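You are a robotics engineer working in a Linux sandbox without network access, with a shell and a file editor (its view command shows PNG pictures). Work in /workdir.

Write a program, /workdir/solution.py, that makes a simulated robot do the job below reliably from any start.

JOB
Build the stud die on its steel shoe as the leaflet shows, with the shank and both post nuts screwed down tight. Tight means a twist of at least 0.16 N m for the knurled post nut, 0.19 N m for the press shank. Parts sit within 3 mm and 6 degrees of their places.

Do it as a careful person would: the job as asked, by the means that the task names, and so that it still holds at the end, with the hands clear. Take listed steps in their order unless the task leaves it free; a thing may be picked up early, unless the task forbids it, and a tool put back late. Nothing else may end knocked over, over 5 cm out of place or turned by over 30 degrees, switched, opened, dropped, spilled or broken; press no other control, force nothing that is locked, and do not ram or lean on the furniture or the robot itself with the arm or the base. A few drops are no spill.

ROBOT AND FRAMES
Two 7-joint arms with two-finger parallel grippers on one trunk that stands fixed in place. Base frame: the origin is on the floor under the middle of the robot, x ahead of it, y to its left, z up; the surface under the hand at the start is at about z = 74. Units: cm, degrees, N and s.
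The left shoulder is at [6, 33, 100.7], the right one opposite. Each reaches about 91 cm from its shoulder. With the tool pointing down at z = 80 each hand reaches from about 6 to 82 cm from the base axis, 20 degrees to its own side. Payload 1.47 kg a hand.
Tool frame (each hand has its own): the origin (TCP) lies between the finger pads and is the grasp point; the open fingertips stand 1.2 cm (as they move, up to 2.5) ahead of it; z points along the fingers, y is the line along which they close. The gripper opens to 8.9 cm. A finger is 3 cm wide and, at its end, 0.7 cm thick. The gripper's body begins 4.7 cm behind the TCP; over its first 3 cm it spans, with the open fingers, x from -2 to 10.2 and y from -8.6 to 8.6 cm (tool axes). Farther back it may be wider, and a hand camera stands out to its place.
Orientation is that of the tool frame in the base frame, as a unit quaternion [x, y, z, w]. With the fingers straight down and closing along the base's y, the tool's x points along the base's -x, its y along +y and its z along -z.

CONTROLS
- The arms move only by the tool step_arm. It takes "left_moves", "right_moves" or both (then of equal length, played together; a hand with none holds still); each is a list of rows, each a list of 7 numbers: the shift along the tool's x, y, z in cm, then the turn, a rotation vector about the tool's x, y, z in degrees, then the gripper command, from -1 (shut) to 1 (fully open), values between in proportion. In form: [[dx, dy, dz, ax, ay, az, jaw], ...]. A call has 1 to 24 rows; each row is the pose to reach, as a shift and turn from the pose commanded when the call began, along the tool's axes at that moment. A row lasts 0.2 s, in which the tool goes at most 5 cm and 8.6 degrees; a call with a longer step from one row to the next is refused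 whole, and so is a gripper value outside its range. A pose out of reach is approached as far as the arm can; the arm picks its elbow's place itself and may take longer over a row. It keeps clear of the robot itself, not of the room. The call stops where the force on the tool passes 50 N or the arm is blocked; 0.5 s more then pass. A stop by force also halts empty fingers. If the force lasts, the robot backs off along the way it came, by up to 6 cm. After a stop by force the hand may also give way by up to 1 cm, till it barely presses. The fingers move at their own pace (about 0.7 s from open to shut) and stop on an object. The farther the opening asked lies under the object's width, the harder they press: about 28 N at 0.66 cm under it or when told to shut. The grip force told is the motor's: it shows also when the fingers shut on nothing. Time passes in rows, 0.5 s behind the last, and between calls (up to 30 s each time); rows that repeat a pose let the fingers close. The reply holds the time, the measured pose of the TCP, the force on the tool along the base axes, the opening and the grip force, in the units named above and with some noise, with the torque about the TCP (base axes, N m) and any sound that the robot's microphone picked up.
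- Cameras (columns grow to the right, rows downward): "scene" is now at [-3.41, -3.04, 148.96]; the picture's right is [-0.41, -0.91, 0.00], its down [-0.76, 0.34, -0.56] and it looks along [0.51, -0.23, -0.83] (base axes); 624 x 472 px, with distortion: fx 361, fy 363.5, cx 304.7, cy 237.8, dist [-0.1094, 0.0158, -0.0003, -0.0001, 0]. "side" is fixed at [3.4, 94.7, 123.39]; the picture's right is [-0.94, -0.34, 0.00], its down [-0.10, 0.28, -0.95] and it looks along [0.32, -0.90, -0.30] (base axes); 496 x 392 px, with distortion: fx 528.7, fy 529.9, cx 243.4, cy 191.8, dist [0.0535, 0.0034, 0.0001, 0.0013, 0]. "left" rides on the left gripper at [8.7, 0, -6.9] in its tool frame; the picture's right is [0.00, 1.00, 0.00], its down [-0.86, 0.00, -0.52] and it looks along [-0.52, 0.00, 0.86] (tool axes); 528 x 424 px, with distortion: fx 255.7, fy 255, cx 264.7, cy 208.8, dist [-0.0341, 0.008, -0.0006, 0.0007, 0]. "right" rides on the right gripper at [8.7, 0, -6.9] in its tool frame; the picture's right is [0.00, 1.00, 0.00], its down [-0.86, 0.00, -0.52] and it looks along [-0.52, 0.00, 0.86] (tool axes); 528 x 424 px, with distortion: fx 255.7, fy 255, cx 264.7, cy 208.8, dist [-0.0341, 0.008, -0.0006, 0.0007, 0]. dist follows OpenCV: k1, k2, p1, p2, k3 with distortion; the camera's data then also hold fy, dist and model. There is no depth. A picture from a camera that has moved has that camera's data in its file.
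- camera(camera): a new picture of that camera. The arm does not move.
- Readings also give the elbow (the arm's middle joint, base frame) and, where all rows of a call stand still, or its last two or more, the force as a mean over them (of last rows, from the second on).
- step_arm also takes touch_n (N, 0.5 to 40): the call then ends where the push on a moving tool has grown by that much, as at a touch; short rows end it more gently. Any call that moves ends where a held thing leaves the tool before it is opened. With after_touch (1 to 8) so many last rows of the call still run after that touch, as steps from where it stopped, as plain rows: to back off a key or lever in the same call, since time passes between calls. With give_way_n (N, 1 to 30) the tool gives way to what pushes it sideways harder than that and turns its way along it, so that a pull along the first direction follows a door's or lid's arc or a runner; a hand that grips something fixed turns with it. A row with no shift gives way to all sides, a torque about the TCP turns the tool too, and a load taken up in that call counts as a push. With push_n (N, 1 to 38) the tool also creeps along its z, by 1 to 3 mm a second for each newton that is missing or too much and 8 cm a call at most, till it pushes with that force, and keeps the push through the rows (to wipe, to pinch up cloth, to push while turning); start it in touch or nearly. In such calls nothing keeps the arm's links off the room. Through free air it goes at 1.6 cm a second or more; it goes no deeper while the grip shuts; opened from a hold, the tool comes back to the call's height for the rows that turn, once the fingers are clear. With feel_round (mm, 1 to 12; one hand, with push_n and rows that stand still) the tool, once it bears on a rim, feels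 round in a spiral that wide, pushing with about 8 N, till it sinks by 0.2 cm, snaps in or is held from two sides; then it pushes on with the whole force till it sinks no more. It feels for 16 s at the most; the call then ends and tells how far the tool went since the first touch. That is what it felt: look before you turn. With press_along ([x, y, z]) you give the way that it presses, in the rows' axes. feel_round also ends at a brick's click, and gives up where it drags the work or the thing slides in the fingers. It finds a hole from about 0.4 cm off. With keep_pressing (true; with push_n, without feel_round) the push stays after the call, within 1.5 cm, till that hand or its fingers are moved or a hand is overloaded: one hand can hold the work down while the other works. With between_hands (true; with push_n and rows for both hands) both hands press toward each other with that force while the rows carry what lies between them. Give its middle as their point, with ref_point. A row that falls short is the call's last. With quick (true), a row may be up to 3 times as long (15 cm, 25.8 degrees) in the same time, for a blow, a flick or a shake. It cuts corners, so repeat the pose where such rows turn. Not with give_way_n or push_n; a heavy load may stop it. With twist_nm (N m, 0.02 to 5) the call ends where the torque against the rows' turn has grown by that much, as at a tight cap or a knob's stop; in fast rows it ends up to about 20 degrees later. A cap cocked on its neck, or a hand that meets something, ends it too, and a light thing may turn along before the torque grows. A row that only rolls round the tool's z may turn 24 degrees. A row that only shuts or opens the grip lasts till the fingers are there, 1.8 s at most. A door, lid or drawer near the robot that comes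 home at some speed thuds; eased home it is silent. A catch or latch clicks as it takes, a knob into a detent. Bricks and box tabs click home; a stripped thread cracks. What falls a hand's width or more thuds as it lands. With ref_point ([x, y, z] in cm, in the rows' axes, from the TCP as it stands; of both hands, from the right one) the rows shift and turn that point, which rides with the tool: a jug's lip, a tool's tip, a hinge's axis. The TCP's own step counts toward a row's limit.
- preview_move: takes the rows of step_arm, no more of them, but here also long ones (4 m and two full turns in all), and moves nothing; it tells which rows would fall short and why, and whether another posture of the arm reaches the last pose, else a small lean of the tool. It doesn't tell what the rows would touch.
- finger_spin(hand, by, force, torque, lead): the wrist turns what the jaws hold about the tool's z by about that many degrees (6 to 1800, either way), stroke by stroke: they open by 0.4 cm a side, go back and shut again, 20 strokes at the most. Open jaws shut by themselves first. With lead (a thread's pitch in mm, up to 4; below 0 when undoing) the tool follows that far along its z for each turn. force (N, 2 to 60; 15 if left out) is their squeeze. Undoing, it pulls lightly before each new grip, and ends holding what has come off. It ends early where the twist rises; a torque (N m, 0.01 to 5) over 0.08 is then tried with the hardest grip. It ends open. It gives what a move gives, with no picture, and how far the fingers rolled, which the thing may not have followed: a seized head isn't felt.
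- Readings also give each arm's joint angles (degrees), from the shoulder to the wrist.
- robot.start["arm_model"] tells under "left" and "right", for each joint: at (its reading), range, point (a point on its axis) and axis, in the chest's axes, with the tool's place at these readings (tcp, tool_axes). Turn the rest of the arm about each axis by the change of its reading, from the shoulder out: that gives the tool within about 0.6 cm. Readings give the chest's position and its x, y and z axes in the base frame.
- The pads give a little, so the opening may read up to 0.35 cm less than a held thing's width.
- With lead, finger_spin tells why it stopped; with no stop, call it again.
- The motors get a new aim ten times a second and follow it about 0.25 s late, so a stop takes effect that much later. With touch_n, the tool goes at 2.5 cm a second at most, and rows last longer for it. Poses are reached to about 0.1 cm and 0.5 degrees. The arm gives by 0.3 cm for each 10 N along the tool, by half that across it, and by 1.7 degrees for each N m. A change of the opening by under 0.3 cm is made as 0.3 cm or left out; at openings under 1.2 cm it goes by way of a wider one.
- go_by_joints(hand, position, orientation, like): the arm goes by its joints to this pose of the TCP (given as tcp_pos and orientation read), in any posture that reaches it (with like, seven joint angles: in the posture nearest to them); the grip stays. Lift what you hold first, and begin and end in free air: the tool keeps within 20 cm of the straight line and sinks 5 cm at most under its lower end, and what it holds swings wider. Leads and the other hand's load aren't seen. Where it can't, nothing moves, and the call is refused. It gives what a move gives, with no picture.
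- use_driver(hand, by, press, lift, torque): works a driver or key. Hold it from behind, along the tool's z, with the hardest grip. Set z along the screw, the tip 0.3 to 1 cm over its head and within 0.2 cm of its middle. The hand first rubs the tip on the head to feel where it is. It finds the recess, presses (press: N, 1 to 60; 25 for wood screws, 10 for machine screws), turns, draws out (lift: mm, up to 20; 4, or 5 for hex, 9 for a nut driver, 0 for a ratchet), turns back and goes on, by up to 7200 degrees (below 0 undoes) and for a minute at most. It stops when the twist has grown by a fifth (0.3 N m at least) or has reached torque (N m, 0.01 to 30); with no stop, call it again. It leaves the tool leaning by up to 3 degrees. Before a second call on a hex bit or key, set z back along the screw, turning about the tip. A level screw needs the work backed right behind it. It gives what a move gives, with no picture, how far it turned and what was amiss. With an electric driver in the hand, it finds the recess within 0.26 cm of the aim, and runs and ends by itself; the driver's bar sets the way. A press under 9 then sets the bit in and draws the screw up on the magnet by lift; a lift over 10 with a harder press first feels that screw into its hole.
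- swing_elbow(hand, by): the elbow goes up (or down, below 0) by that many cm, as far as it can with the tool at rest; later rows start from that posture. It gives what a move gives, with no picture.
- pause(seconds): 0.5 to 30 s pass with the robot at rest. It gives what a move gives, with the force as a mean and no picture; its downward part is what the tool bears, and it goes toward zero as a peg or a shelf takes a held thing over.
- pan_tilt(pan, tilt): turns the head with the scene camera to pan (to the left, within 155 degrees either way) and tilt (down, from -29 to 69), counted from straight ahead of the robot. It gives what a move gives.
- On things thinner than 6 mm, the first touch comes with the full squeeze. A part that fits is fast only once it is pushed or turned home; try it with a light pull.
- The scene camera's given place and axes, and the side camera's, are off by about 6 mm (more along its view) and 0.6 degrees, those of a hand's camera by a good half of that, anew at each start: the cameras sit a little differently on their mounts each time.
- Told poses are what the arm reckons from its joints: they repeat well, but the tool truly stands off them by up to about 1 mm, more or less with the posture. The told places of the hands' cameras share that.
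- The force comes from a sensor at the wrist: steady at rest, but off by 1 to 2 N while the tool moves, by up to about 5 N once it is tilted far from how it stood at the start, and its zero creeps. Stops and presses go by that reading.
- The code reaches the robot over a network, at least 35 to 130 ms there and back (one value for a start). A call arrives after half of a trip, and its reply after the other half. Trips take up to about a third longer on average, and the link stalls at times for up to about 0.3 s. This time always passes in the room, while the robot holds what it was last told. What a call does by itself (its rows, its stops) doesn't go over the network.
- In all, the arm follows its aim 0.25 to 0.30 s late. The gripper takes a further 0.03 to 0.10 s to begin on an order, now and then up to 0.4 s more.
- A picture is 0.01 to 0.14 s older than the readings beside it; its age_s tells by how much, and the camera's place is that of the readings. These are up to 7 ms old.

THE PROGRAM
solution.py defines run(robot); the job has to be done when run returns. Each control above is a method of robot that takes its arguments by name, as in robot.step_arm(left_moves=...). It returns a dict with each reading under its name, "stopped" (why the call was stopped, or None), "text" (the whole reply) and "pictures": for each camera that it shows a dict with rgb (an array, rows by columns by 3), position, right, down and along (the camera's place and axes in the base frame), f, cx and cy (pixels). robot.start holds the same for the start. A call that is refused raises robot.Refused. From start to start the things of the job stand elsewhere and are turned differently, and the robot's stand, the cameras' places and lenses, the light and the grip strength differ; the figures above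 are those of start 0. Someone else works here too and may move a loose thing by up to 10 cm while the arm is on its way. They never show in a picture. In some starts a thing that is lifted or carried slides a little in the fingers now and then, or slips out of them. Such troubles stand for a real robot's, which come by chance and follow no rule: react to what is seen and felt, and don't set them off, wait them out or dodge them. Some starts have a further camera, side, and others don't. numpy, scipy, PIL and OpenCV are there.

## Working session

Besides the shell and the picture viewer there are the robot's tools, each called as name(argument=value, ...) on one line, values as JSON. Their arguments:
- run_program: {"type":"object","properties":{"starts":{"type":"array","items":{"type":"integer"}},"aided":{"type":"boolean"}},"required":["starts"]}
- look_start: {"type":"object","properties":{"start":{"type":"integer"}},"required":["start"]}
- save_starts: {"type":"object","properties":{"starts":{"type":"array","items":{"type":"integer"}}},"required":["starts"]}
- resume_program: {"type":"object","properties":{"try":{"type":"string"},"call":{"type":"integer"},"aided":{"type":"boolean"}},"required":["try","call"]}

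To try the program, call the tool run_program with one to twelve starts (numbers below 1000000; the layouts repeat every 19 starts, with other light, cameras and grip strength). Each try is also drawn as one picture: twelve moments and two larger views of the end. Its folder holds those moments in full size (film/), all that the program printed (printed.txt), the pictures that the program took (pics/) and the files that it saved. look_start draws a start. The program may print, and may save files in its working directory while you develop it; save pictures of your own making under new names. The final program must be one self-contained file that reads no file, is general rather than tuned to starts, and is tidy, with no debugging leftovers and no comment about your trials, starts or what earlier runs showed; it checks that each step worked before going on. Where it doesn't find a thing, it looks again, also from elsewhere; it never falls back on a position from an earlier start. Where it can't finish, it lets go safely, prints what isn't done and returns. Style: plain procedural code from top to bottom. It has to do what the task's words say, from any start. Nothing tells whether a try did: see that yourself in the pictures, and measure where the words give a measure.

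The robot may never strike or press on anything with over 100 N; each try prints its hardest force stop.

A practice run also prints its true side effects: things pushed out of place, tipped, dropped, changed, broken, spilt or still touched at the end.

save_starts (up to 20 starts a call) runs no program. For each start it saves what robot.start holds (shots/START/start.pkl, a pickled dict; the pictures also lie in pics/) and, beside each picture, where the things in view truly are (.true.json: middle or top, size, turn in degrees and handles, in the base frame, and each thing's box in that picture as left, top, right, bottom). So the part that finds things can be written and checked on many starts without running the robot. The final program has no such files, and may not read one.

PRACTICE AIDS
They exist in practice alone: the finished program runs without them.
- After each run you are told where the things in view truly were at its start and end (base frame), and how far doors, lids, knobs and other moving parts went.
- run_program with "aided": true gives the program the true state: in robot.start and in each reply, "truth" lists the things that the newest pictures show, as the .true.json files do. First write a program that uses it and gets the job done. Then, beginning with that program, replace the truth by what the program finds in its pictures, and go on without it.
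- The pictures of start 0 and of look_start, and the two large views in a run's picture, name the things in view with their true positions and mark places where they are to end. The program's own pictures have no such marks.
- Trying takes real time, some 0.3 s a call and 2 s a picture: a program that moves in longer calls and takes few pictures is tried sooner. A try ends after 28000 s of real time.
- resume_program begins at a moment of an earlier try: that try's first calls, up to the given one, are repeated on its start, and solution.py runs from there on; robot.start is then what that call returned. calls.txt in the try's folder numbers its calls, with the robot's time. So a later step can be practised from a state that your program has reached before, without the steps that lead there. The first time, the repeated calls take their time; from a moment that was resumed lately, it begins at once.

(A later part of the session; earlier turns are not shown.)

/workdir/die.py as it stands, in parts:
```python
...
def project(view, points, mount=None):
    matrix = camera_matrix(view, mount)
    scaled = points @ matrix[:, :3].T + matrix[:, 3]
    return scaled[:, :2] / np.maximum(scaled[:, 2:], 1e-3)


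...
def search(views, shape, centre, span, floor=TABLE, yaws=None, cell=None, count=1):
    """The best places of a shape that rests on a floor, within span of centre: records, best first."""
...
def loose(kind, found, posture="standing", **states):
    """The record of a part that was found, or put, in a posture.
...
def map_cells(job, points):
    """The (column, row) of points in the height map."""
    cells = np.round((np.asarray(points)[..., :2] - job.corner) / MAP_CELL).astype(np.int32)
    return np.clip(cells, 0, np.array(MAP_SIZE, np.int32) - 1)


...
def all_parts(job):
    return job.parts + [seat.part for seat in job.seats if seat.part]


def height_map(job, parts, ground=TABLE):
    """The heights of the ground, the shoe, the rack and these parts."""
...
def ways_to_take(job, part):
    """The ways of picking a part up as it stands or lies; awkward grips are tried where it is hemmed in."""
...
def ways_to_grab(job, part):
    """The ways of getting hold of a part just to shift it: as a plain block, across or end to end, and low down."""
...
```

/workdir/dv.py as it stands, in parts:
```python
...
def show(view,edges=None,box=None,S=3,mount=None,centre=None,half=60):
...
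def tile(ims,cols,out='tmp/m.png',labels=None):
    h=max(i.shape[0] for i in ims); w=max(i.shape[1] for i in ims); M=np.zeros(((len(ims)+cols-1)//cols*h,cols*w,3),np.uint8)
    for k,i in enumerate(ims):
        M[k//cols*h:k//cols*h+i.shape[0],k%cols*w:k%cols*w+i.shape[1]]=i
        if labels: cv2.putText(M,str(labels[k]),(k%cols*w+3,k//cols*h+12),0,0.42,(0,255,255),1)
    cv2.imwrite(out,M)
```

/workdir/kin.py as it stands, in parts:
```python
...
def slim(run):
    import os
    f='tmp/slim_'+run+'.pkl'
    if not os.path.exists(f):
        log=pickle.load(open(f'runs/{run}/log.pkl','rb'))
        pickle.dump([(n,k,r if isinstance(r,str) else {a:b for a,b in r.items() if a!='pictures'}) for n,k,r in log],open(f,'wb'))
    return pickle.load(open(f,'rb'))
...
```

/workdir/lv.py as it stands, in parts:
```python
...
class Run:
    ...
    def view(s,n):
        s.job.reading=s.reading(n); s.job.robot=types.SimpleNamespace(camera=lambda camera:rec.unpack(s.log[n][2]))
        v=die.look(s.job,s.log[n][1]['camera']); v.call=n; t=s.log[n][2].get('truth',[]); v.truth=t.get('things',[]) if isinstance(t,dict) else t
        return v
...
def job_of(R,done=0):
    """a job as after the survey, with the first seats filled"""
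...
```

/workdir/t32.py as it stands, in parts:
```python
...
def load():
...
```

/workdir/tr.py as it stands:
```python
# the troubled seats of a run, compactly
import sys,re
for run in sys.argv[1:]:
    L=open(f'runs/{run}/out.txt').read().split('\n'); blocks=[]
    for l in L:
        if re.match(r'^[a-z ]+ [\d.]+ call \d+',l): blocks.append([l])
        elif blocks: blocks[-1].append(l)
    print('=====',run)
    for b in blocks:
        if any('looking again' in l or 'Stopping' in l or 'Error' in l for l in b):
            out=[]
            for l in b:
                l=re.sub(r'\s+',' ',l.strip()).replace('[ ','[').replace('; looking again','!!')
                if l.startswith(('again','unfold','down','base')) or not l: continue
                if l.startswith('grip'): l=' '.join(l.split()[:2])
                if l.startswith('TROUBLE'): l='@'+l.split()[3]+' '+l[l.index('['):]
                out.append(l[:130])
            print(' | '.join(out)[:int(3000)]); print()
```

View /workdir/tmp/m.png

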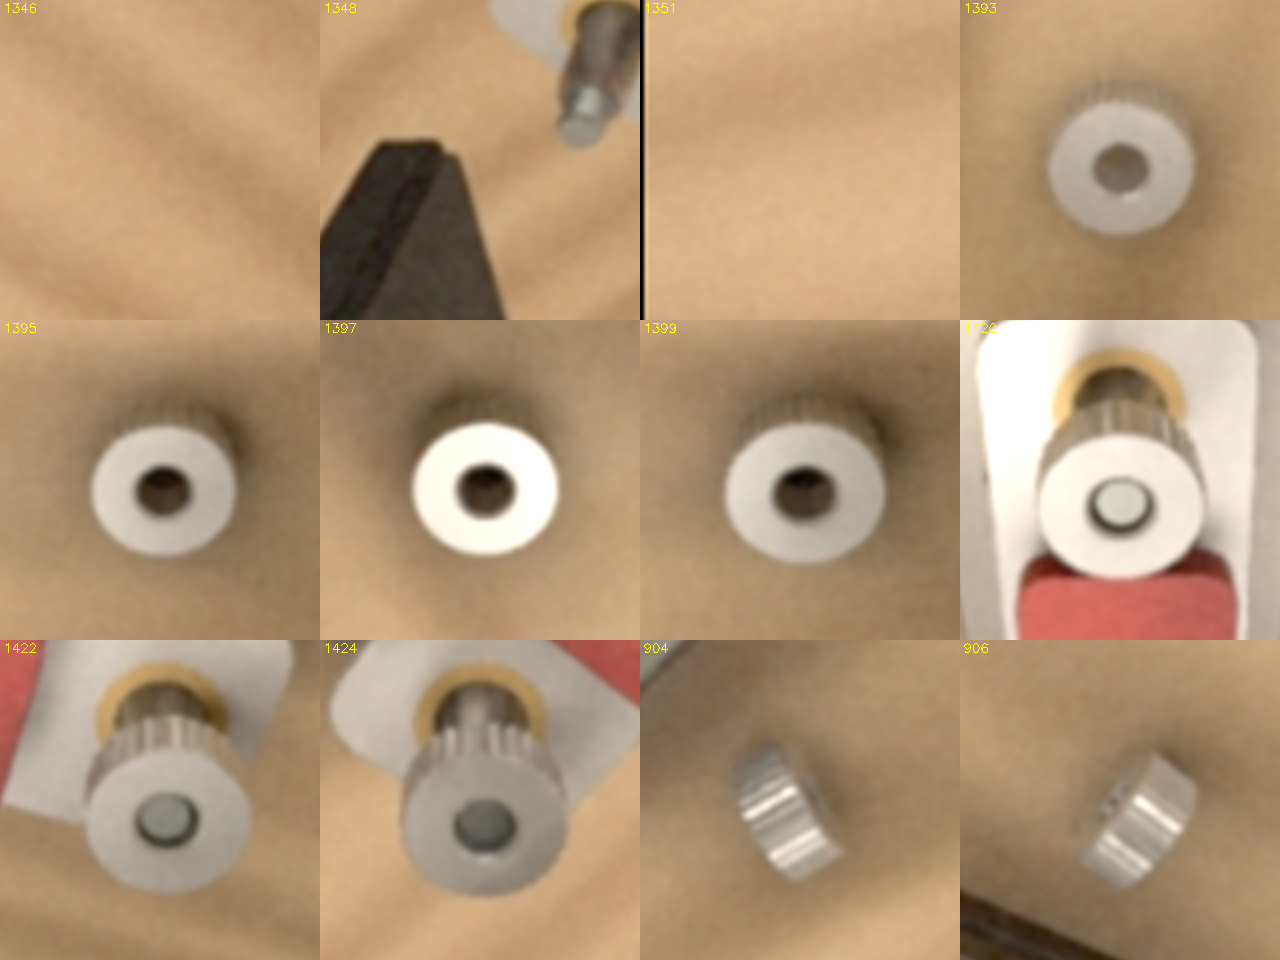

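```bash
cd /workdir; python - <<'E'
import lv
from dv import *
R=lv.Run('024_start102'); ims=[];L=[]
for a,b,p in ((1350,1351,(51.6,-52.5,75.2)),(1393,1399,(52.7,-39.2,75.2)),(855,862,(53.8,-34.7,75.2)),(1403,1405,None)):
    for n in R.cams:
        if a<=n<=b:
            v=R.view(n); q=p or v.position
            u=project(v,np.array([q],float))[0]
            if 20<u[0]<508 and 20<u[1]<400: ims.append(show(v,centre=q,half=32,S=5)); L.append(n)
R=lv.Run('024_start108')
for a,b,p in ((1158,1190,(50.05,-16.2,88.5)),):
    for n in R.cams:
        if a<=n<=b:
            v=R.view(n); u=project(v,np.array([p],float))[0]
            if 20<u[0]<508 and 20<u[1]<400: ims.append(show(v,centre=p,half=32,S=5)); L.append(n)
tile(ims[:12],4,labels=L)
E
python - <<'E'
import sys; sys.path.insert(0,'/workdir')
import pickle
log=pickle.load(open('/workdir/runs/024_start102/log.pkl','rb'))
for n in (1409,1410,1412,1413,1415,1416): print(n,log[n][0],log[n][2]['text'][:330].replace('\n',' | '))
E
```

```text
1409 finger_spin time: 3159.5 | left_tcp_pos: [30.05, 51.96, 107.98] | left_orientation: [0.945, 0.327, -0.001, -0.001] | left_ft_force: [0.2, 0.4, 1.5] | left_mean force: [0.13, 0.33, 1.57] | left_wrist_torque: [-0.03, 0.05, -0.05] | left_grip_width: 8.84 | left_grip_force: 0.1 | left_joint angles: [-12.4, -35.7, -18.1, 128.3, -10.6, 86.2, 11.7] | left_elbow: [-
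1410 finger_spin time: 3209.1 | left_tcp_pos: [30.05, 51.96, 107.98] | left_orientation: [0.945, 0.327, -0.001, -0.001] | left_ft_force: [0.1, 0.1, 1.4] | left_mean force: [0.2, 0.11, 1.36] | left_wrist_torque: [0.01, 0.04, -0.05] | left_grip_width: 8.84 | left_grip_force: 0.1 | left_joint angles: [-12.4, -35.7, -18.1, 128.3, -10.6, 86.2, 11.7] | left_elbow: [-7.
1412 finger_spin time: 3260.1 | left_tcp_pos: [30.05, 51.96, 107.98] | left_orientation: [0.945, 0.327, -0.001, -0.001] | left_ft_force: [0.0, 0.2, 1.2] | left_mean force: [0.12, 0.28, 1.25] | left_wrist_torque: [-0.01, 0.02, -0.04] | left_grip_width: 8.84 | left_grip_force: 0.1 | left_joint angles: [-12.4, -35.7, -18.1, 128.3, -10.6, 86.2, 11.7] | left_elbow: [-
1413 finger_spin time: 3309.4 | left_tcp_pos: [30.05, 51.96, 107.98] | left_orientation: [0.945, 0.327, -0.001, -0.001] | left_ft_force: [0.2, 0.4, 1.4] | left_mean force: [0.28, 0.48, 1.32] | left_wrist_torque: [-0.04, 0.03, -0.05] | left_grip_width: 8.84 | left_grip_force: 0.0 | left_joint angles: [-12.4, -35.7, -18.1, 128.3, -10.6, 86.2, 11.7] | left_elbow: [-
1415 finger_spin time: 3360.4 | left_tcp_pos: [30.05, 51.96, 107.98] | left_orientation: [0.945, 0.327, -0.001, -0.001] | left_ft_force: [0.1, 0.5, 1.3] | left_mean force: [-0.03, 0.55, 1.3] | left_wrist_torque: [-0.06, 0.02, -0.04] | left_grip_width: 8.84 | left_grip_force: 0.0 | left_joint angles: [-12.4, -35.7, -18.1, 128.3, -10.6, 86.2, 11.7] | left_elbow: [-
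1416 finger_spin time: 3409.5 | left_tcp_pos: [30.05, 51.96, 107.98] | left_orientation: [0.945, 0.327, -0.001, -0.001] | left_ft_force: [0.2, 0.6, 1.2] | left_mean force: [0.09, 0.44, 1.17] | left_wrist_torque: [-0.07, 0.02, -0.06] | left_grip_width: 8.84 | left_grip_force: 0.1 | left_joint angles: [-12.4, -35.7, -18.1, 128.3, -10.6, 86.2, 11.7] | left_elbow: [-
```

View /workdir/tmp/m.png

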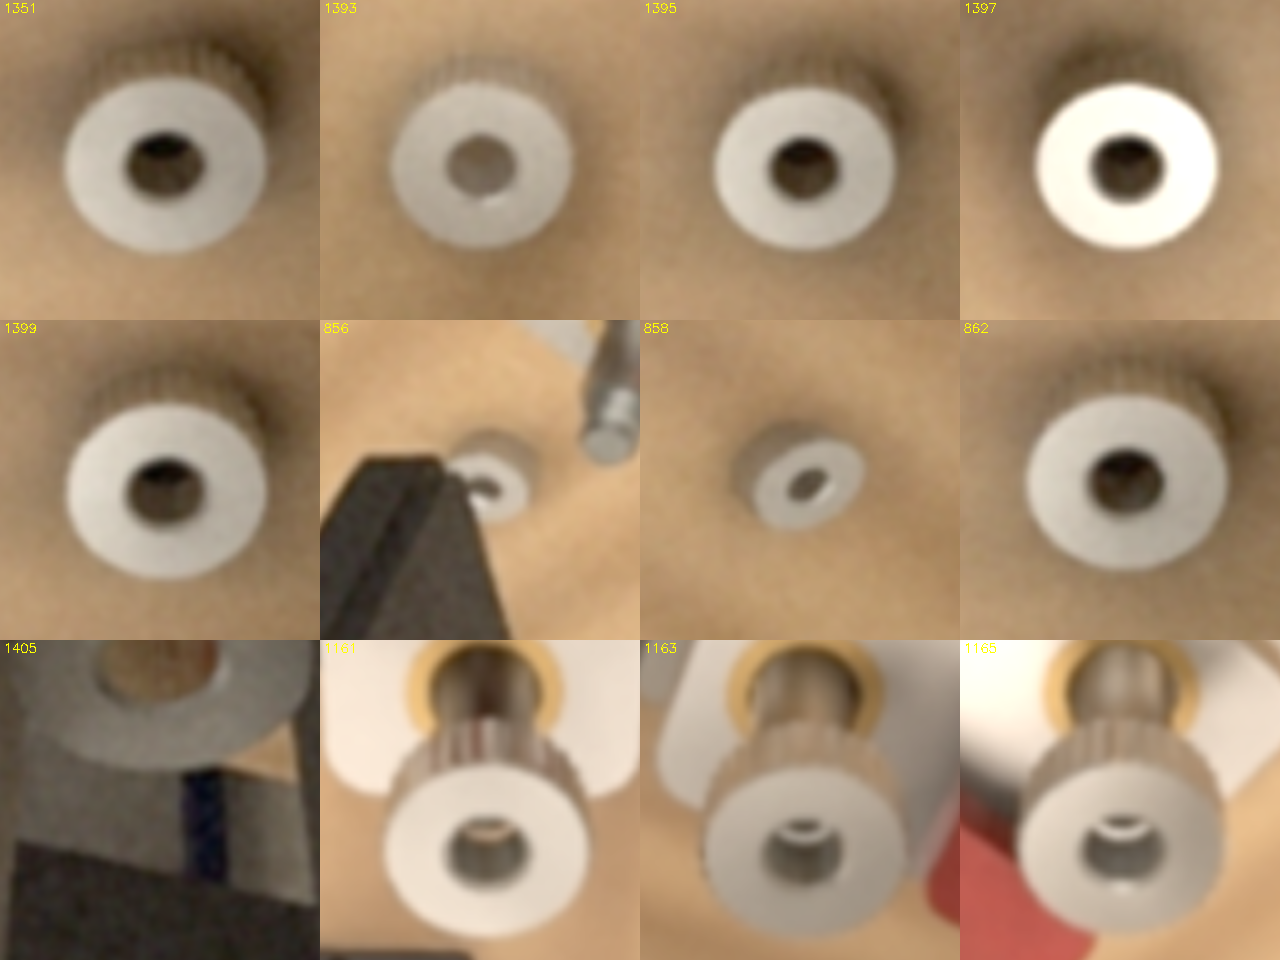

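```bash
cd /workdir; python - <<'E'
import pickle
log=pickle.load(open('/workdir/runs/024_start102/log.pkl','rb'))
def pr(log,a,b):
    for n in range(a,b):
        r=log[n][2]
        if log[n][0]=='camera': continue
        extra=[l for l in r['text'].split('\n') if not l.startswith(('left_','right_','time','chest','head'))]
        print(n,log[n][0],r['right_tcp_pos'],r['right_ft_force'],r['right_wrist_torque'],r['right_grip_width'],[e[:150] for e in extra])
pr(log,1403,1418)
log=pickle.load(open('/workdir/runs/024_start108/log.pkl','rb'))
print(); pr(log,len(log)-16,len(log)-3)
E
```

```text
1403 step_arm [52.57, -39.25, 79.7] [0.0, 0.4, -2.2] [-0.14, 0.0, 0.06] 2.68 ["right joints allow a turn about the tool's z of: [210.0, -220.0]"]
1404 step_arm [50.06, -18.81, 93.17] [0.2, 0.1, -2.0] [-0.09, 0.03, 0.06] 2.68 ["right joints allow a turn about the tool's z of: [170.0, -170.0]"]
1406 step_arm [50.04, -18.81, 92.07] [0.4, 0.2, -1.9] [-0.09, 0.06, 0.06] 2.68 ["right joints allow a turn about the tool's z of: [170.0, -170.0]"]
1407 step_arm [50.03, -18.82, 92.05] [0.3, 0.3, -1.8] [-0.11, 0.05, 0.06] 2.68 ["right joints allow a turn about the tool's z of: [170.0, -170.0]"]
1408 step_arm [50.03, -18.79, 91.05] [0.0, 0.4, -1.6] [-0.14, 0.02, 0.06] 2.68 ["right joints allow a turn about the tool's z of: [170.0, -170.0]", "stopped in row 10 (right hand): the force on the tool changed by as much as was asked; the commanded pose now lies on the row's line, as far along as "]
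1409 finger_spin [50.39, -18.05, 90.98] [0.2, 0.2, -1.5] [-0.1, 0.03, 0.06] 4.08 ['fingers rolled: 360.0', 'strokes: 5']
1410 finger_spin [50.04, -18.75, 90.9] [0.2, 0.1, -1.7] [-0.08, 0.04, 0.06] 4.2 ['fingers rolled: 720.0', 'strokes: 5']
1411 step_arm [50.03, -18.72, 90.42] [0.2, 0.2, -1.4] [-0.1, 0.04, 0.06] 4.2 ["right joints allow a turn about the tool's z of: [40.0, -310.0]"]
1412 finger_spin [50.11, -18.83, 90.46] [0.2, -0.1, -1.6] [-0.06, 0.04, 0.07] 4.08 ['fingers rolled: 720.0', 'strokes: 5']
1413 finger_spin [50.07, -18.82, 90.47] [-0.2, 0.1, -1.4] [-0.09, -0.03, 0.07] 4.08 ['fingers rolled: 720.0', 'strokes: 5']
1414 step_arm [50.08, -18.79, 89.94] [0.1, -0.2, -1.4] [-0.04, 0.02, 0.07] 4.08 ["right joints allow a turn about the tool's z of: [40.0, -310.0]"]
1415 finger_spin [49.93, -18.85, 89.81] [0.1, 0.3, -1.6] [-0.11, 0.01, 0.06] 4.08 ['fingers rolled: 720.0', 'strokes: 5']
1416 finger_spin [50.09, -18.78, 89.68] [0.2, 0.0, -1.4] [-0.08, 0.04, 0.07] 4.08 ['fingers rolled: 720.0', 'strokes: 5']
1417 step_arm [50.04, -18.8, 93.69] [0.1, -0.1, -1.4] [-0.05, 0.02, 0.07] 4.08 ["right joints allow a turn about the tool's z of: [40.0, -310.0]"]

1187 step_arm [41.74, -50.54, 76.76] [0.3, 0.5, 1.0] [-0.04, 0.05, 0.02] 2.8 ["right joints allow a turn about the tool's z of: [220.0, -180.0]"]
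1188 step_arm [41.74, -50.57, 79.73] [0.2, 0.4, 0.2] [-0.02, 0.03, 0.01] 2.8 ["right joints allow a turn about the tool's z of: [170.0, -180.0]"]
1189 step_arm [49.91, -33.72, 93.13] [0.1, 0.3, 0.2] [-0.02, 0.02, 0.01] 2.8 ["right joints allow a turn about the tool's z of: [170.0, -170.0]"]
1191 step_arm [49.9, -33.79, 91.99] [0.2, 0.4, 0.5] [-0.02, 0.02, 0.02] 2.8 ["right joints allow a turn about the tool's z of: [170.0, -170.0]"]
1192 step_arm [49.9, -33.79, 91.99] [0.2, 0.3, 0.4] [-0.02, 0.02, 0.02] 2.8 ["right joints allow a turn about the tool's z of: [170.0, -170.0]"]
1193 step_arm [49.93, -33.81, 91.19] [0.5, 0.4, 1.0] [-0.05, 0.07, 0.01] 2.8 ["right joints allow a turn about the tool's z of: [170.0, -170.0]", "stopped in row 9 (right hand): the force on the tool changed by as much as was asked; the commanded pose now lies on the row's line, as far along as t"]
1194 finger_spin [49.98, -33.79, 91.05] [0.3, 0.1, 0.8] [0.0, 0.05, 0.02] 4.2 ['fingers rolled: 360.0', 'strokes: 4']
1195 finger_spin [50.02, -33.76, 90.72] [0.3, 0.2, 0.9] [-0.01, 0.04, 0.01] 4.2 ['fingers rolled: 720.0', 'strokes: 6']
1196 finger_spin [50.04, -33.74, 90.38] [0.3, 0.2, 0.7] [0.0, 0.05, 0.02] 4.17 ['fingers rolled: 720.0', 'strokes: 6']
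1197 finger_spin [50.0, -33.76, 90.17] [0.2, 0.4, 0.5] [-0.03, 0.03, 0.02] 4.2 ['fingers rolled: 691.0', 'strokes: 8']
1198 finger_spin [49.96, -33.74, 90.17] [0.3, 0.4, 0.4] [-0.03, 0.03, 0.02] 4.13 ['fingers rolled: 1.0', 'strokes: 2', 'stopped: the twist at the wrist rose to the torque asked for']
1199 step_arm [49.95, -33.7, 96.22] [0.3, 0.3, 0.4] [-0.02, 0.03, 0.01] 4.13 ["right joints allow a turn about the tool's z of: [180.0, -160.0]"]
```

```bash
cd /workdir; sed -i 's/\[:int(3000)\]/[:int(__import__("os").environ.get("W",3000))]/' tr.py; cat > tb.py <<'E'
# the blocks of a run that end in giving up, compactly
import sys,re
run=sys.argv[1]; pick=sys.argv[2] if len(sys.argv)>2 else 'GAVE UP'
L=open(f'runs/{run}/out.txt').read().split('\n'); blocks=[]
for l in L:
    if re.match(r'^[a-z ]+ [\d.]+ call \d+',l): blocks.append([l])
    elif blocks: blocks[-1].append(l)
for b in blocks:
    if any(re.search(pick,l) for l in b):
        out=[]
        for l in b:
            l=re.sub(r'\s+',' ',l.strip()).replace('[ ','[').replace(' ]',']').replace('; looking again','!!')
            for k in ('nest ','bronze ','post ','stop ','die ','headed ','the '): l=l.replace(k,'')
            if l.startswith(('again','unfold','base','leads')) or not l: continue
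            if l.startswith('down') and 'stopped' not in l: continue
            if l.startswith('down'): l=l[:l.index(']')+1]+' touch'
            if l.startswith('grip'): l=' '.join(l.split()[:2])
            if l.startswith('inspect'): l=' '.join(l.split()[:4])
            if l.startswith('IDENT'): p=l.split('|'); l='#'+p[2].strip()+p[-1]
            if l.startswith('TROUBLE'): l='@'+l.split()[3]
            out.append(l[:130])
        print(' | '.join(out)[:int(sys.argv[3]) if len(sys.argv)>3 else 4000]); print()
E
python tb.py 024_start104; python tb.py 024_start105
```

```text
pin 718.9 call 362 | sight pin left 20 0.0 210 2.6 0.93 0.64 [0.03 -0.04] -0.0 | grip 1.19 | INJECT pin [61.84, -7.87, 91.43] 0.0 | part slipped out of fingers!! | @378 | inspect pin 0.57 0.35 | appraise pin lying [49.73 23.82 74.] 50 0.74 0 [0.25, 0.25, 0.74] | #421 {} | sight pin left 50 0.0 50 5.0 0.88 1.0 [-0.12 -0.06] -4.5 | grip 1.19 | put pin True [52. 4. 78.] -154 -40.0 [0.01 -0.01 0.16] | appraise pin inverted [50.14 3.2 74.] 0 0.78 0.62 [0.78, 0.78, 0.13] | #444 {} | sight pin right 0 0.0 220 0.0 0.66 0.91 [0.01 0.03] -0.0 | grip 1.19 | put pin True [58. -29. 79.] -176 0.0 [-0.04 -0.04 -0.02] | sight pin right 0 0.0 180 0.0 0.87 0.64 [-0.05 0.05] 355.5 | grip 1.19 | put pin True [60. -29. 79.] -176 0.0 [0.03 0.03 0.01] | sight pin right 0 0.0 180 0.0 0.87 0.55 [-0.01 0.03] 355.7 | grip 1.19 | put pin True [60. -29. 79.] -176 0.0 [0.02 0.01 -0.02] | sight pin right 0 0.0 210 0.0 0.68 0.73 [0.07 0.06] 355.7 | grip 1.19 | put pin True [60. -29. 79.] -206 0.0 [0.04 0.02 0.03] | sight pin right 0 0.0 150 0.0 0.94 0.59 [-0.08 -0.04] 385.7 | grip 1.19 | put pin True [60. -29. 79.] -206 0.0 [0.02 -0.01 -0.] | sight pin right 0 0.0 120 0.1 0.94 0.64 [-0.02 -0.01] 385.7 | grip 1.19 | put pin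 True [60. -29. 79.] -236 0.0 [0.07 0.01 -0.04] | sight pin right 0 0.0 270 0.2 0.59 0.73 [0.1 0.06] 415.7 | grip 1.19 | put pin True [60. -29. 79.] -266 0.0 [0.08 0.04 -0.02] | sight pin right 0 0.0 90 0.2 0.89 0.5 [0.14 0.18] 445.7 | grip 1.19 | put pin True [60. -29. 79.] -266 0.0 [0. 0.01 -0.02] | sight pin right 0 0.0 300 0.4 0.51 0.64 [-0.11 0.08] 445.7 | grip 1.19 | put pin True [60. -29. 79.] -296 0.0 [-0.03 0.04 0.05] | sight pin right 0 0.0 60 0.4 0.95 0.91 [-0.02 0.19] 475.7 | grip 1.19 | part slipped out of fingers!! | @545 | inspect pin 0.49 0.32 | appraise pin lying [64.28 -30.38 74.] 160 0.79 0 [0.23, 0.21, 0.79] | #585 {} | GAVE UP pin pin could not be fitted !! {}

pin 828.7 call 384 | sight pin right 0 0.0 190 0.8 0.88 0.77 [0. 0.02] 0.0 | grip 1.17 | INJECT pin [46.85, -28.81, 83.35] 0.0 | part slipped out of fingers!! | @397 | inspect pin 0.48 0.26 | appraise pin lying [41.97 -20.86 74.] 160 0.7 0 [0.27, 0.27, 0.7] | #438 {} | pin cannot be reached!! | @438 | inspect pin 0.48 0.39 | appraise pin lying [41.87 -20.86 74.] 160 0.68 0 [0.28, 0.28, 0.68] | #479 {} | pin cannot be reached!! | @479 | inspect pin 0.48 0.23 | appraise pin lying [42.02 -20.86 74.] 160 0.67 0 [0.28, 0.29, 0.67] | #520 {} | pin cannot be reached!! | @520 | inspect pin 0.47 0.3 | appraise pin lying [42.02 -20.86 74.] 160 0.67 0 [0.29, 0.29, 0.67] | #561 {} | pin cannot be reached!! | @561 | inspect pin 0.47 0.27 | appraise pin lying [42.02 -20.86 74.] 160 0.69 0 [0.27, 0.28, 0.69] | #604 {} | pin cannot be reached!! | @604 | inspect pin 0.48 0.36 | appraise pin lying [42.02 -20.86 74.] 160 0.68 0 [0.29, 0.29, 0.68] | #645 {} | pin cannot be reached!! | @645 | inspect pin 0.48 0.26 | appraise pin lying [42.02 -20.86 74.] 160 0.68 0 [0.28, 0.27, 0.68] | #686 {} | pin cannot be reached!!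 | @686 | GAVE UP pin pin could not be fitted !! {}
```

```bash
cd /workdir; python tb.py 024_start109 'GAVE UP' 3500; tail -12 runs/024_start103/out.txt | cut -c1-250
```

```text
pin 604.1 call 283 | sight pin right 0 0.0 190 0.3 0.82 0.82 [-0.11 0.07] 0.0 | grip 1.15 | held [-0.05 -0.01 0.] [1.36 0.] [0.49, 0.16, 0.2, 0.18] | INJECT pin [43.11, -28.84, 82.16] 0.0 | part slipped out of fingers!! | @299 | inspect pin 0.46 0.41 | appraise pin lying [43.4 -30.63 76.5] 150 0.48 0 [0.57, 0.6, 0.48] | #339 {(43.4, -30.7, 77.1): (90, 59)} | sight pin right -30 -0.9 150 3.6 0.45 1.0 [0.06 0.12] -4.5 | grip 0.0 | pin was not gripped!! | @345 | inspect pin 0.45 0.42 | appraise pin standing askew [42.71 -28.17 75.3] 0 0.59 0.29 [0.59, 0.58, 0.39] | #386 {(43.0, -30.3, 77.1): (90, 39)} | appraise pin inverted askew [43.68 11.05 76.4] 0 0.68 0.36 [0.63, 0.68, 0.43] | #394 {} | grab pin right -15 -1.35 turn 0 gap 2.4 tips 3.7 [42.7 -28.2 74.5] 180 8.9 | grip 0.0 | pin was not gripped!! | @402 | inspect pin 0.46 0.39 | appraise pin inverted askew [42.76 -28.12 75.3] 0 0.57 0.36 [0.56, 0.57, 0.4] | #443 {(43.0, -30.3, 77.1): (90, 39)} | appraise pin inverted askew [43.97 -28.54 75.3] 0 0.55 0.35 [0.53, 0.55, 0.4] | #449 {(43.0, -30.3, 77.1): (90, 39), (36.9, -28.8, 77.0): (0, -140)} | appraise pin inverted askew [43.66 11.09 76.4] 0 0.68 0.38 [0.61, 0.68, 0.43] | #457 {} | grab pin right 0 -1.35 turn 0 gap 2.4 tips 3.0 [42.8 -28.1 74.5] 180 8.4 | grip 0.0 | pin was not gripped!! | @465 | inspect pin 0.46 0.38 | appraise pin standing [39.92 -29.07 76.5] 0 0.61 0.45 [0.61, 0.57, 0.42] | #508 {(42.7, -31.2, 77.1): (90, 38)} | sight pin right 0 0.0 250 0.4 0.83 0.64 [0.37 0.53] -0.0 | grip 0.0 | pin was not gripped!! | @515 | inspect pin 0.46 0.38 | appraise pin standing [39.92 -28.96 76.5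] 0 0.63 0.53 [0.63, 0.6, 0.4] | #555 {(42.7, -31.2, 77.1): (90, 38)} | sight pin right 0 0.0 290 0.3 0.89 0.68 [-0.3 0.43] 0.0 | grip 0.0 | pin was not gripped!! | @562 | inspect pin 0.46 0.41 | appraise pin standing [39.92 -28.95 76.5] 0 0.64 0.55 [0.64, 0.62, 0.39] | #602 {(42.7, -31.2, 77.1): (90, 38)} | grab pin right 0 0.0 turn 90 gap 2.4 tips 3.4 [39.9 -29. 75.7] 90 5.6 | grip 0.0 | pin was not gripped!! | @607 | inspect pin 0.46 0.33 | appraise pin inverted askew [42.62 -30.64 77.1] 0 0.56 0.58 [0.56, 0.56, 0.4] | #648 {(42.7, -31.2, 77.1): (90, 38)} | appraise pin standing askew [41.26 -29.22 75.9] 0 0.53 0.42 [0.53, 0.53, 0.34] | #654 {(42.7, -31.2, 77.1): (90, 38), (36.9, -28.8, 77.0): (0, -140)} | grab pin right 0 0.0 turn 60 gap 2.4 tips 2.3 [42.6 -30.6 76.3] 240 4.1 | grip 0.0 | pin was not gripped!! | @659 | GAVE UP pin pin could not be fitted !! {(42.7, -31.2, 77.1): (90, 38), (43.1, -21.2, 77.0): (0, 80), (36.9, -28.8, 77.0): (0, -140

punch plate 1663.9 call 763 | sight punch plate right 10 1.5 258 5.9 0.9 0.77 [-0.03 0.11] -0.0 | grip 5.41 | INJECT punch plate [38.18, -26.35, 92.54] 0.0 | part slipped out of fingers!! | @778 | inspect punch plate 0.3 | appraise punch plate standing askew [40.31 -23.03 74.] 90 0.35 0.22 [0.35, 0, 0] | #819 {} | appraise punch plate standing askew [37.19 -23.03 74.] 90 0.33 0.29 [0.33, 0, 0] | #826 {} | appraise punch plate standing askew [13.06 -33.66 74.] 93 0.38 0.12 [0.38, 0, 0] | #832 {(18.6, -22.6, 74.0): (56, -90)} | appraise punch plate standing askew [12.64 -19.97 74.] 90 0.36 0.19 [0.36, 0, 0] | #838 {} | right arm fell short!! | @842 | inspect punch plate 0.3 | appraise punch plate standing askew [40.15 -22.99 74.] 90 0.35 0.23 [0.35, 0, 0] | #885 {} | appraise punch plate standing askew [37.2 -23.04 74.] 90 0.33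 0.25 [0.33, 0, 0] | #892 {} | appraise punch plate standing askew [13.03 -32.15 74.] 93 0.37 0.1 [0.37, 0, 0] | #898 {(18.6, -22.3, 74.0): (56, -90), (18.6, -22.2, 74.0): (56, -90)} | appraise punch plate standing askew [12.66 -19.65 74.] 90 0.36 0.19 [0.36, 0, 0] | #904 {} | appraise punch plate standing askew [12.64 -20.91 74.] 90 0.36 0.2 [0.36, 0, 0] | #910 {(18.6, -22.2, 74.0): (56, -90)} | punch plate cannot be reached!! | @910 | inspect punch plate 0.3 | right arm fell short!! | @947 | inspect punch plate 0.31 | right arm fell short!! | @984 | inspect punch plate 0.3 | right arm fell short!! | @1021 | inspect punch plate 0.3 | right arm fell short!! | @1058 | inspect punch plate 0.3 | right arm fell short!! | @1095 | inspect punch plate 0.3 | right arm fell short!! | @1132 | inspect punch plate 0.3 | right arm fell short!! | @1169 | inspect punch plate 0.3 | right arm fell short!! | @1206 | inspect punch plate 0.3 | right arm fell short!! | @1243 | inspect punch plate 0.3 | right arm fell short!! | @1280 | inspect punch plate 0.3 | right arm fell short!! | @1319 | GAVE UP punch plate punch plate could not be fitted !! {(18.6, -20.7, 74.0): (56, -90), (18.6, -20.6, 74.0): (56, -90), (18.6, -20 | Stopping: punch plate could not be fitted. | Not fitted: punch plate, punch, punch, keeper plate, dowel, dowel, shank, nut, nut.

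  sight bronze pilot right -40 0.0 280 3.4 0.49 0.4 [-0.17  0.21] 355.6
  down [ 0.01 -0.01  0.01] None
  grip 4.28 [0.78 0.   3.31] [1.3, -0.5, 0.3] [34.1, 34.3, -15.6, 110.7, -40.2, 51.8, -49.7]
  put bronze pilot lying True [ 57. -58.  78.] -297 50.0 [ 0.04 -0.02  0.22]
  unfold right [-43.4, 81.5, -26.8, 25.8, -106.4, -95.1, 66.3] [ 55. -61.  85.] -477 50
the right arm was stopped on its way: stopped in row 2 (right hand): the arm was blocked; the commanded pose is now the measured one; looking again
TROUBLE at call 400 866.9 [ 61.04 -65.61 100.03] 5.52
step_arm was refused: row 1 steps farther than a row can; nothing moved; looking again
TROUBLE at call 401 866.9 [ 61.04 -65.61 100.03] 5.52
GAVE UP bronze pilot the bronze pilot could not be fitted ; looking again {}
Stopping: step_arm was refused: row 1 steps farther than a row can; nothing moved.
Not fitted: bronze pilot, nest pin, nest pin, nest pin, nest pin, stop collar, stop collar, die spring, die spring, punch plate, punch, punch, keeper plate, headed dowel, headed dowel, shank, post nut, post nut.
```

```bash
cd /workdir; cat t28.py; cat kin.py | head -40; python t28.py 024_start103 392 402 0 2>&1 | cut -c1-220; python - <<'E'
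import kin
log=kin.slim('024_start103')
for n in range(396,402):
    r=log[n][2]; print(n,log[n][0], r if isinstance(r,str) else [l[:260] for l in r['text'].split('\n') if not l.startswith(('left_','right_','time','chest','head'))])
E
```

```text
import kin,numpy as np,sys,die
from scipy.spatial.transform import Rotation as R
log=kin.slim(sys.argv[1]); a,b=int(sys.argv[2]),int(sys.argv[3]); last=None
for n,(nm,k,r) in enumerate(log):
    if not a<=n<=b or nm=='camera': continue
    if isinstance(r,str): print(n,nm,r[:150]); continue
    h=k.get('hand') or ('left' if 'left_moves' in k else 'right')
    p=np.array(r[h+'_tcp_pos'])
    if last is not None and np.linalg.norm(p-last)<float(sys.argv[4]) and not r['stopped']: continue
    last=p
    print(n,nm[:4],h[0],p.round(1),np.round(die.attitude(R.from_quat(r[h+'_orientation']).as_matrix())),np.round(r[h+'_joint angles']).astype(int),np.round(r[h+'_elbow']),r[h+'_grip_width'],(r['stopped'] or '')[:40], r[h+'_ft_force'] if r['stopped'] and 'touch_n' not in k else '')
import numpy as np,pickle,glob,cv2
from scipy.spatial.transform import Rotation as R
def rod(v): return cv2.Rodrigues(np.asarray(v,float))[0]
class Arm:
    def __init__(s,m):
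        s.at=np.array(m['at']); s.p=np.array(m['point'])+[0,0,100.7]; s.a=np.array(m['axis']); s.tcp=np.array(m['tcp'])+[0,0,100.7]; s.ax=np.array(m['tool_axes']).T; s.range=np.array(m['range'])
    def fk(s,q):
        Rm=np.eye(3); t=np.zeros(3); P=[];A=[]
        for i in range(7):
            p=Rm@s.p[i]+t; a=Rm@s.a[i]; P.append(p);A.append(a)
            r=rod(a/np.linalg.norm(a)*np.radians(q[i]-s.at[i])); Rm=r@Rm; t=r@(t-p)+p
        return Rm@s.tcp+t,Rm@s.ax,np.array(P),np.array(A)
    def step(s,q,pos,ax,W=np.ones(7),n=3):
        for _ in range(n):
            p,r,P,A=s.fk(q); e=np.r_[(pos-p)/100,R.from_matrix(ax@r.T).as_rotvec()]
            J=np.vstack([np.cross(A,(p-P)/100).T,A.T])*W
            q=q+np.degrees(W*(J.T@np.linalg.solve(J@J.T+1e-6*np.eye(6),e)))
        return q
def slim(run):
    import os
    f='tmp/slim_'+run+'.pkl'
    if not os.path.exists(f):
        log=pickle.load(open(f'runs/{run}/log.pkl','rb'))
        pickle.dump([(n,k,r if isinstance(r,str) else {a:b for a,b in r.items() if a!='pictures'}) for n,k,r in log],open(f,'wb'))
    return pickle.load(open(f,'rb'))
def moves(log):
    last=log[0][2]
    for n,(nm,k,r) in enumerate(log[1:],1):
        if isinstance(r,str) or nm=='camera': continue
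        if nm=='step_arm':
            h='left' if 'left_moves' in k else 'right'
            p0=np.array(last[h+'_tcp_pos']); a0=R.from_quat(last[h+'_orientation']).as_matrix()
            yield n,h,last,r,[(p0+a0@np.array(x[:3]),a0@rod(np.radians(x[3:6]))) for x in k[h+'_moves']]
        last=r
392 step r [ 56.7 -57.6  80.2] [63. 50.] [ 36  66 -61  94   7  59 102] [ 31. -20. 110.] 4.28  
393 step r [ 56.8 -57.7  77.9] [63. 50.] [ 35  68 -60  94   8  58 103] [ 32. -21. 109.] 4.28 stopped in row 14 (right hand): the forc 
394 step r [ 56.8 -57.7  77.9] [63. 50.] [ 35  68 -60  94   8  58 103] [ 32. -21. 109.] 5.52  
395 step r [ 56.8 -57.6  84.9] [63. 50.] [ 38  62 -64  95   4  62 100] [ 30. -20. 113.] 5.52  
396 step r [ 55.2 -60.6  84.9] [-125.   50.] [ -43   82  -27   26 -106  -95   66] [ 26. -55. 100.] 5.52  
397 step r [ 55.2 -60.6  84.9] [-125.   50.] [ -43   82  -27   26 -106  -95   66] [ 26. -55. 100.] 5.52  
398 step r [ 55.1 -60.5  90.8] [-126.   50.] [ -46   76  -14   24 -118  -96   72] [ 26. -55. 103.] 5.52  
399 go_b r [ 60.9 -66.8 100.2] [-151.   83.] [ -60   67   12   48 -104  -76   58] [ 22. -58. 107.] 5.52 stopped (right hand): the arm was blocke [-3.0, -1.9, -2.1]
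400 step r [ 61.  -65.6 100. ] [-151.   83.] [ -60   63   13   57 -103  -75   53] [ 21. -57. 110.] 5.52 stopped in row 2 (right hand): the arm w [-1.0, -2.8, -0.7]
401 step_arm row 1 steps farther than a row can; nothing moved
402 step_arm row 1 steps farther than a row can; nothing moved
396 step_arm ["right joints allow a turn about the tool's z of: [110.0, -240.0]"]
397 step_arm ['right hand out of reach, approached as far as the arm can: row 1 (row 1: joint 6 at its end (1 is at the shoulder); short by 0.1 cm and 8.0 degrees)', "right joints allow a turn about the tool's z of: [110.0, -240.0]"]
398 step_arm ['right hand out of reach, approached as far as the arm can: row 2 (row 2: joint 6 at its end (1 is at the shoulder); short by 1.9 cm and 0.0 degrees)', "right joints allow a turn about the tool's z of: [110.0, -250.0]"]
399 go_by_joints ['the right forearm leant on something, up to 74 N', 'hardest press of base, trunk or arm so far: 60 N', 'stops so far: 1', 'stopped (right hand): the arm was blocked (forearm on something outside); the commanded pose is now the measured one']
400 step_arm ["right joints allow a turn about the tool's z of: [120.0, -250.0]", 'the right forearm leant on something, up to 47 N', 'hardest press of base, trunk or arm so far: 60 N', 'stops so far: 2', 'stopped in row 2 (right hand): the arm was blocked; the commanded pose is now the measured one']
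401 step_arm row 1 steps farther than a row can; nothing moved
```

```bash
cd /workdir; cat > t35.py <<'E'
# crops of the last three views of identify calls: list of (run, call, point)
import sys,lv
from dv import *
cases=eval(sys.argv[1]); half=int(sys.argv[2]); ims=[];L=[]; Rs={}
for run,call,p in cases:
    if run not in Rs: Rs.clear(); Rs[run]=lv.Run(run)
    R=Rs[run]
    for n in [n for n in R.cams if n<=call][-3:]:
        ims.append(show(R.view(n),centre=p,half=half,S=100/half)); L.append(run[-3:]+':'+str(n))
tile(ims,6,labels=L)
E
python t35.py "[('024_start102',284,(65.32,-14.86,77.2)),('024_start102',381,(65.18,-14.91,77.2)),('024_start102',424,(65.18,-14.91,77.2)),('024_start108',483,(43.1,-6,77.2)),('024_start108',526,(43.1,-6,77.2)),('024_start104',444,(50.14,3.2,77.2))]" 20
```

```text
(no output)
```

View /workdir/tmp/m.png

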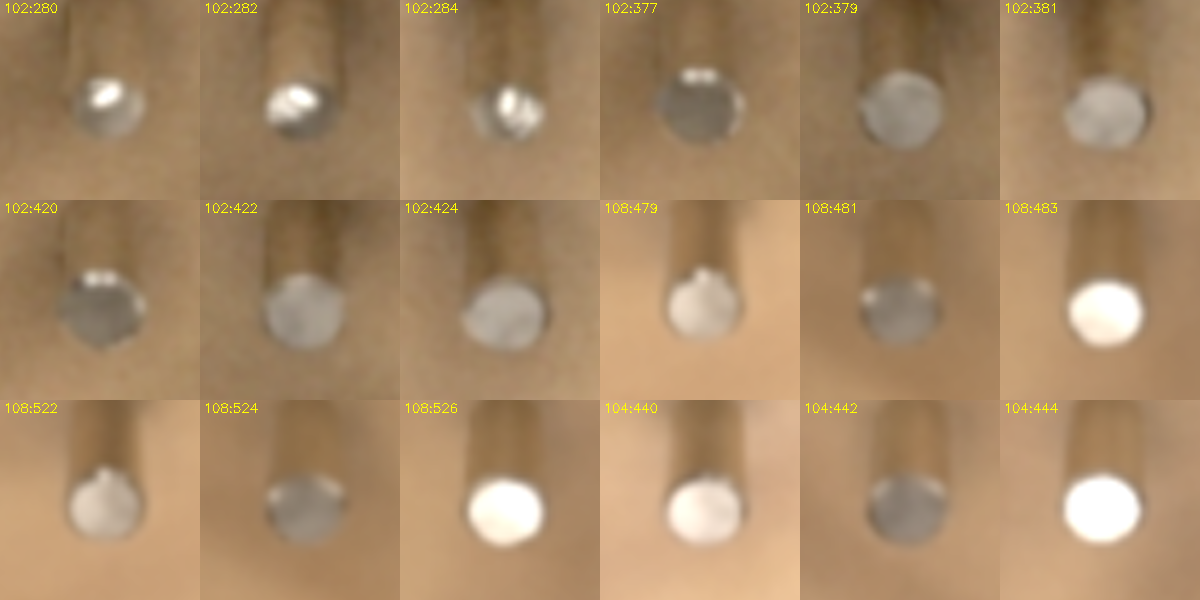

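```bash
cd /workdir; cat > t36.py <<'E'
import lv,die,cv2
from dv import *
R=lv.Run('024_start105'); job=lv.job_of(R,5); job.working='right'
print(job.shoe,job.rack.position,job.front,job.wall,[ (s.kind,s.part.position.round(1).tolist()) for s in job.seats if s.part])
p=loose('nest pin',Record(position=np.array([42.02,-20.86,74.]),yaw=160.,score=.7),'lying',stray=True); job.parts.append(p)
print(len(ways_to_take(job,p)),len(ways_to_grab(job,p)))
h=height_map(job,all_parts(job),job.ground); c=map_cells(job,p.position)
im=np.clip((h-74)*40,0,255).astype(np.uint8)[c[1]-80:c[1]+80,c[0]-80:c[0]+80]
im=cv2.cvtColor(cv2.resize(im,None,fx=3,fy=3,interpolation=0),8)
n=[n for n in R.cams if n<=438][-3:]
tile([im]+[show(R.view(k),centre=(42,-20.9,74.6),half=80,S=3) for k in n],2)
E
python t36.py
```

```text
namespace(position=array([ 49.97, -25.01,  74.  ]), yaw=np.float64(90.02)) [53.77  5.99 74.  ] 29.57 -85.21000000000001 [('anvil', [50.0, -20.4, 75.3]), ('anvil', [50.0, -29.6, 75.3]), ('bronze pilot', [50.0, -25.0, 75.3]), ('nest pin', [46.9, -21.2, 75.3]), ('nest pin', [53.1, -21.2, 75.3])]
0 0
```

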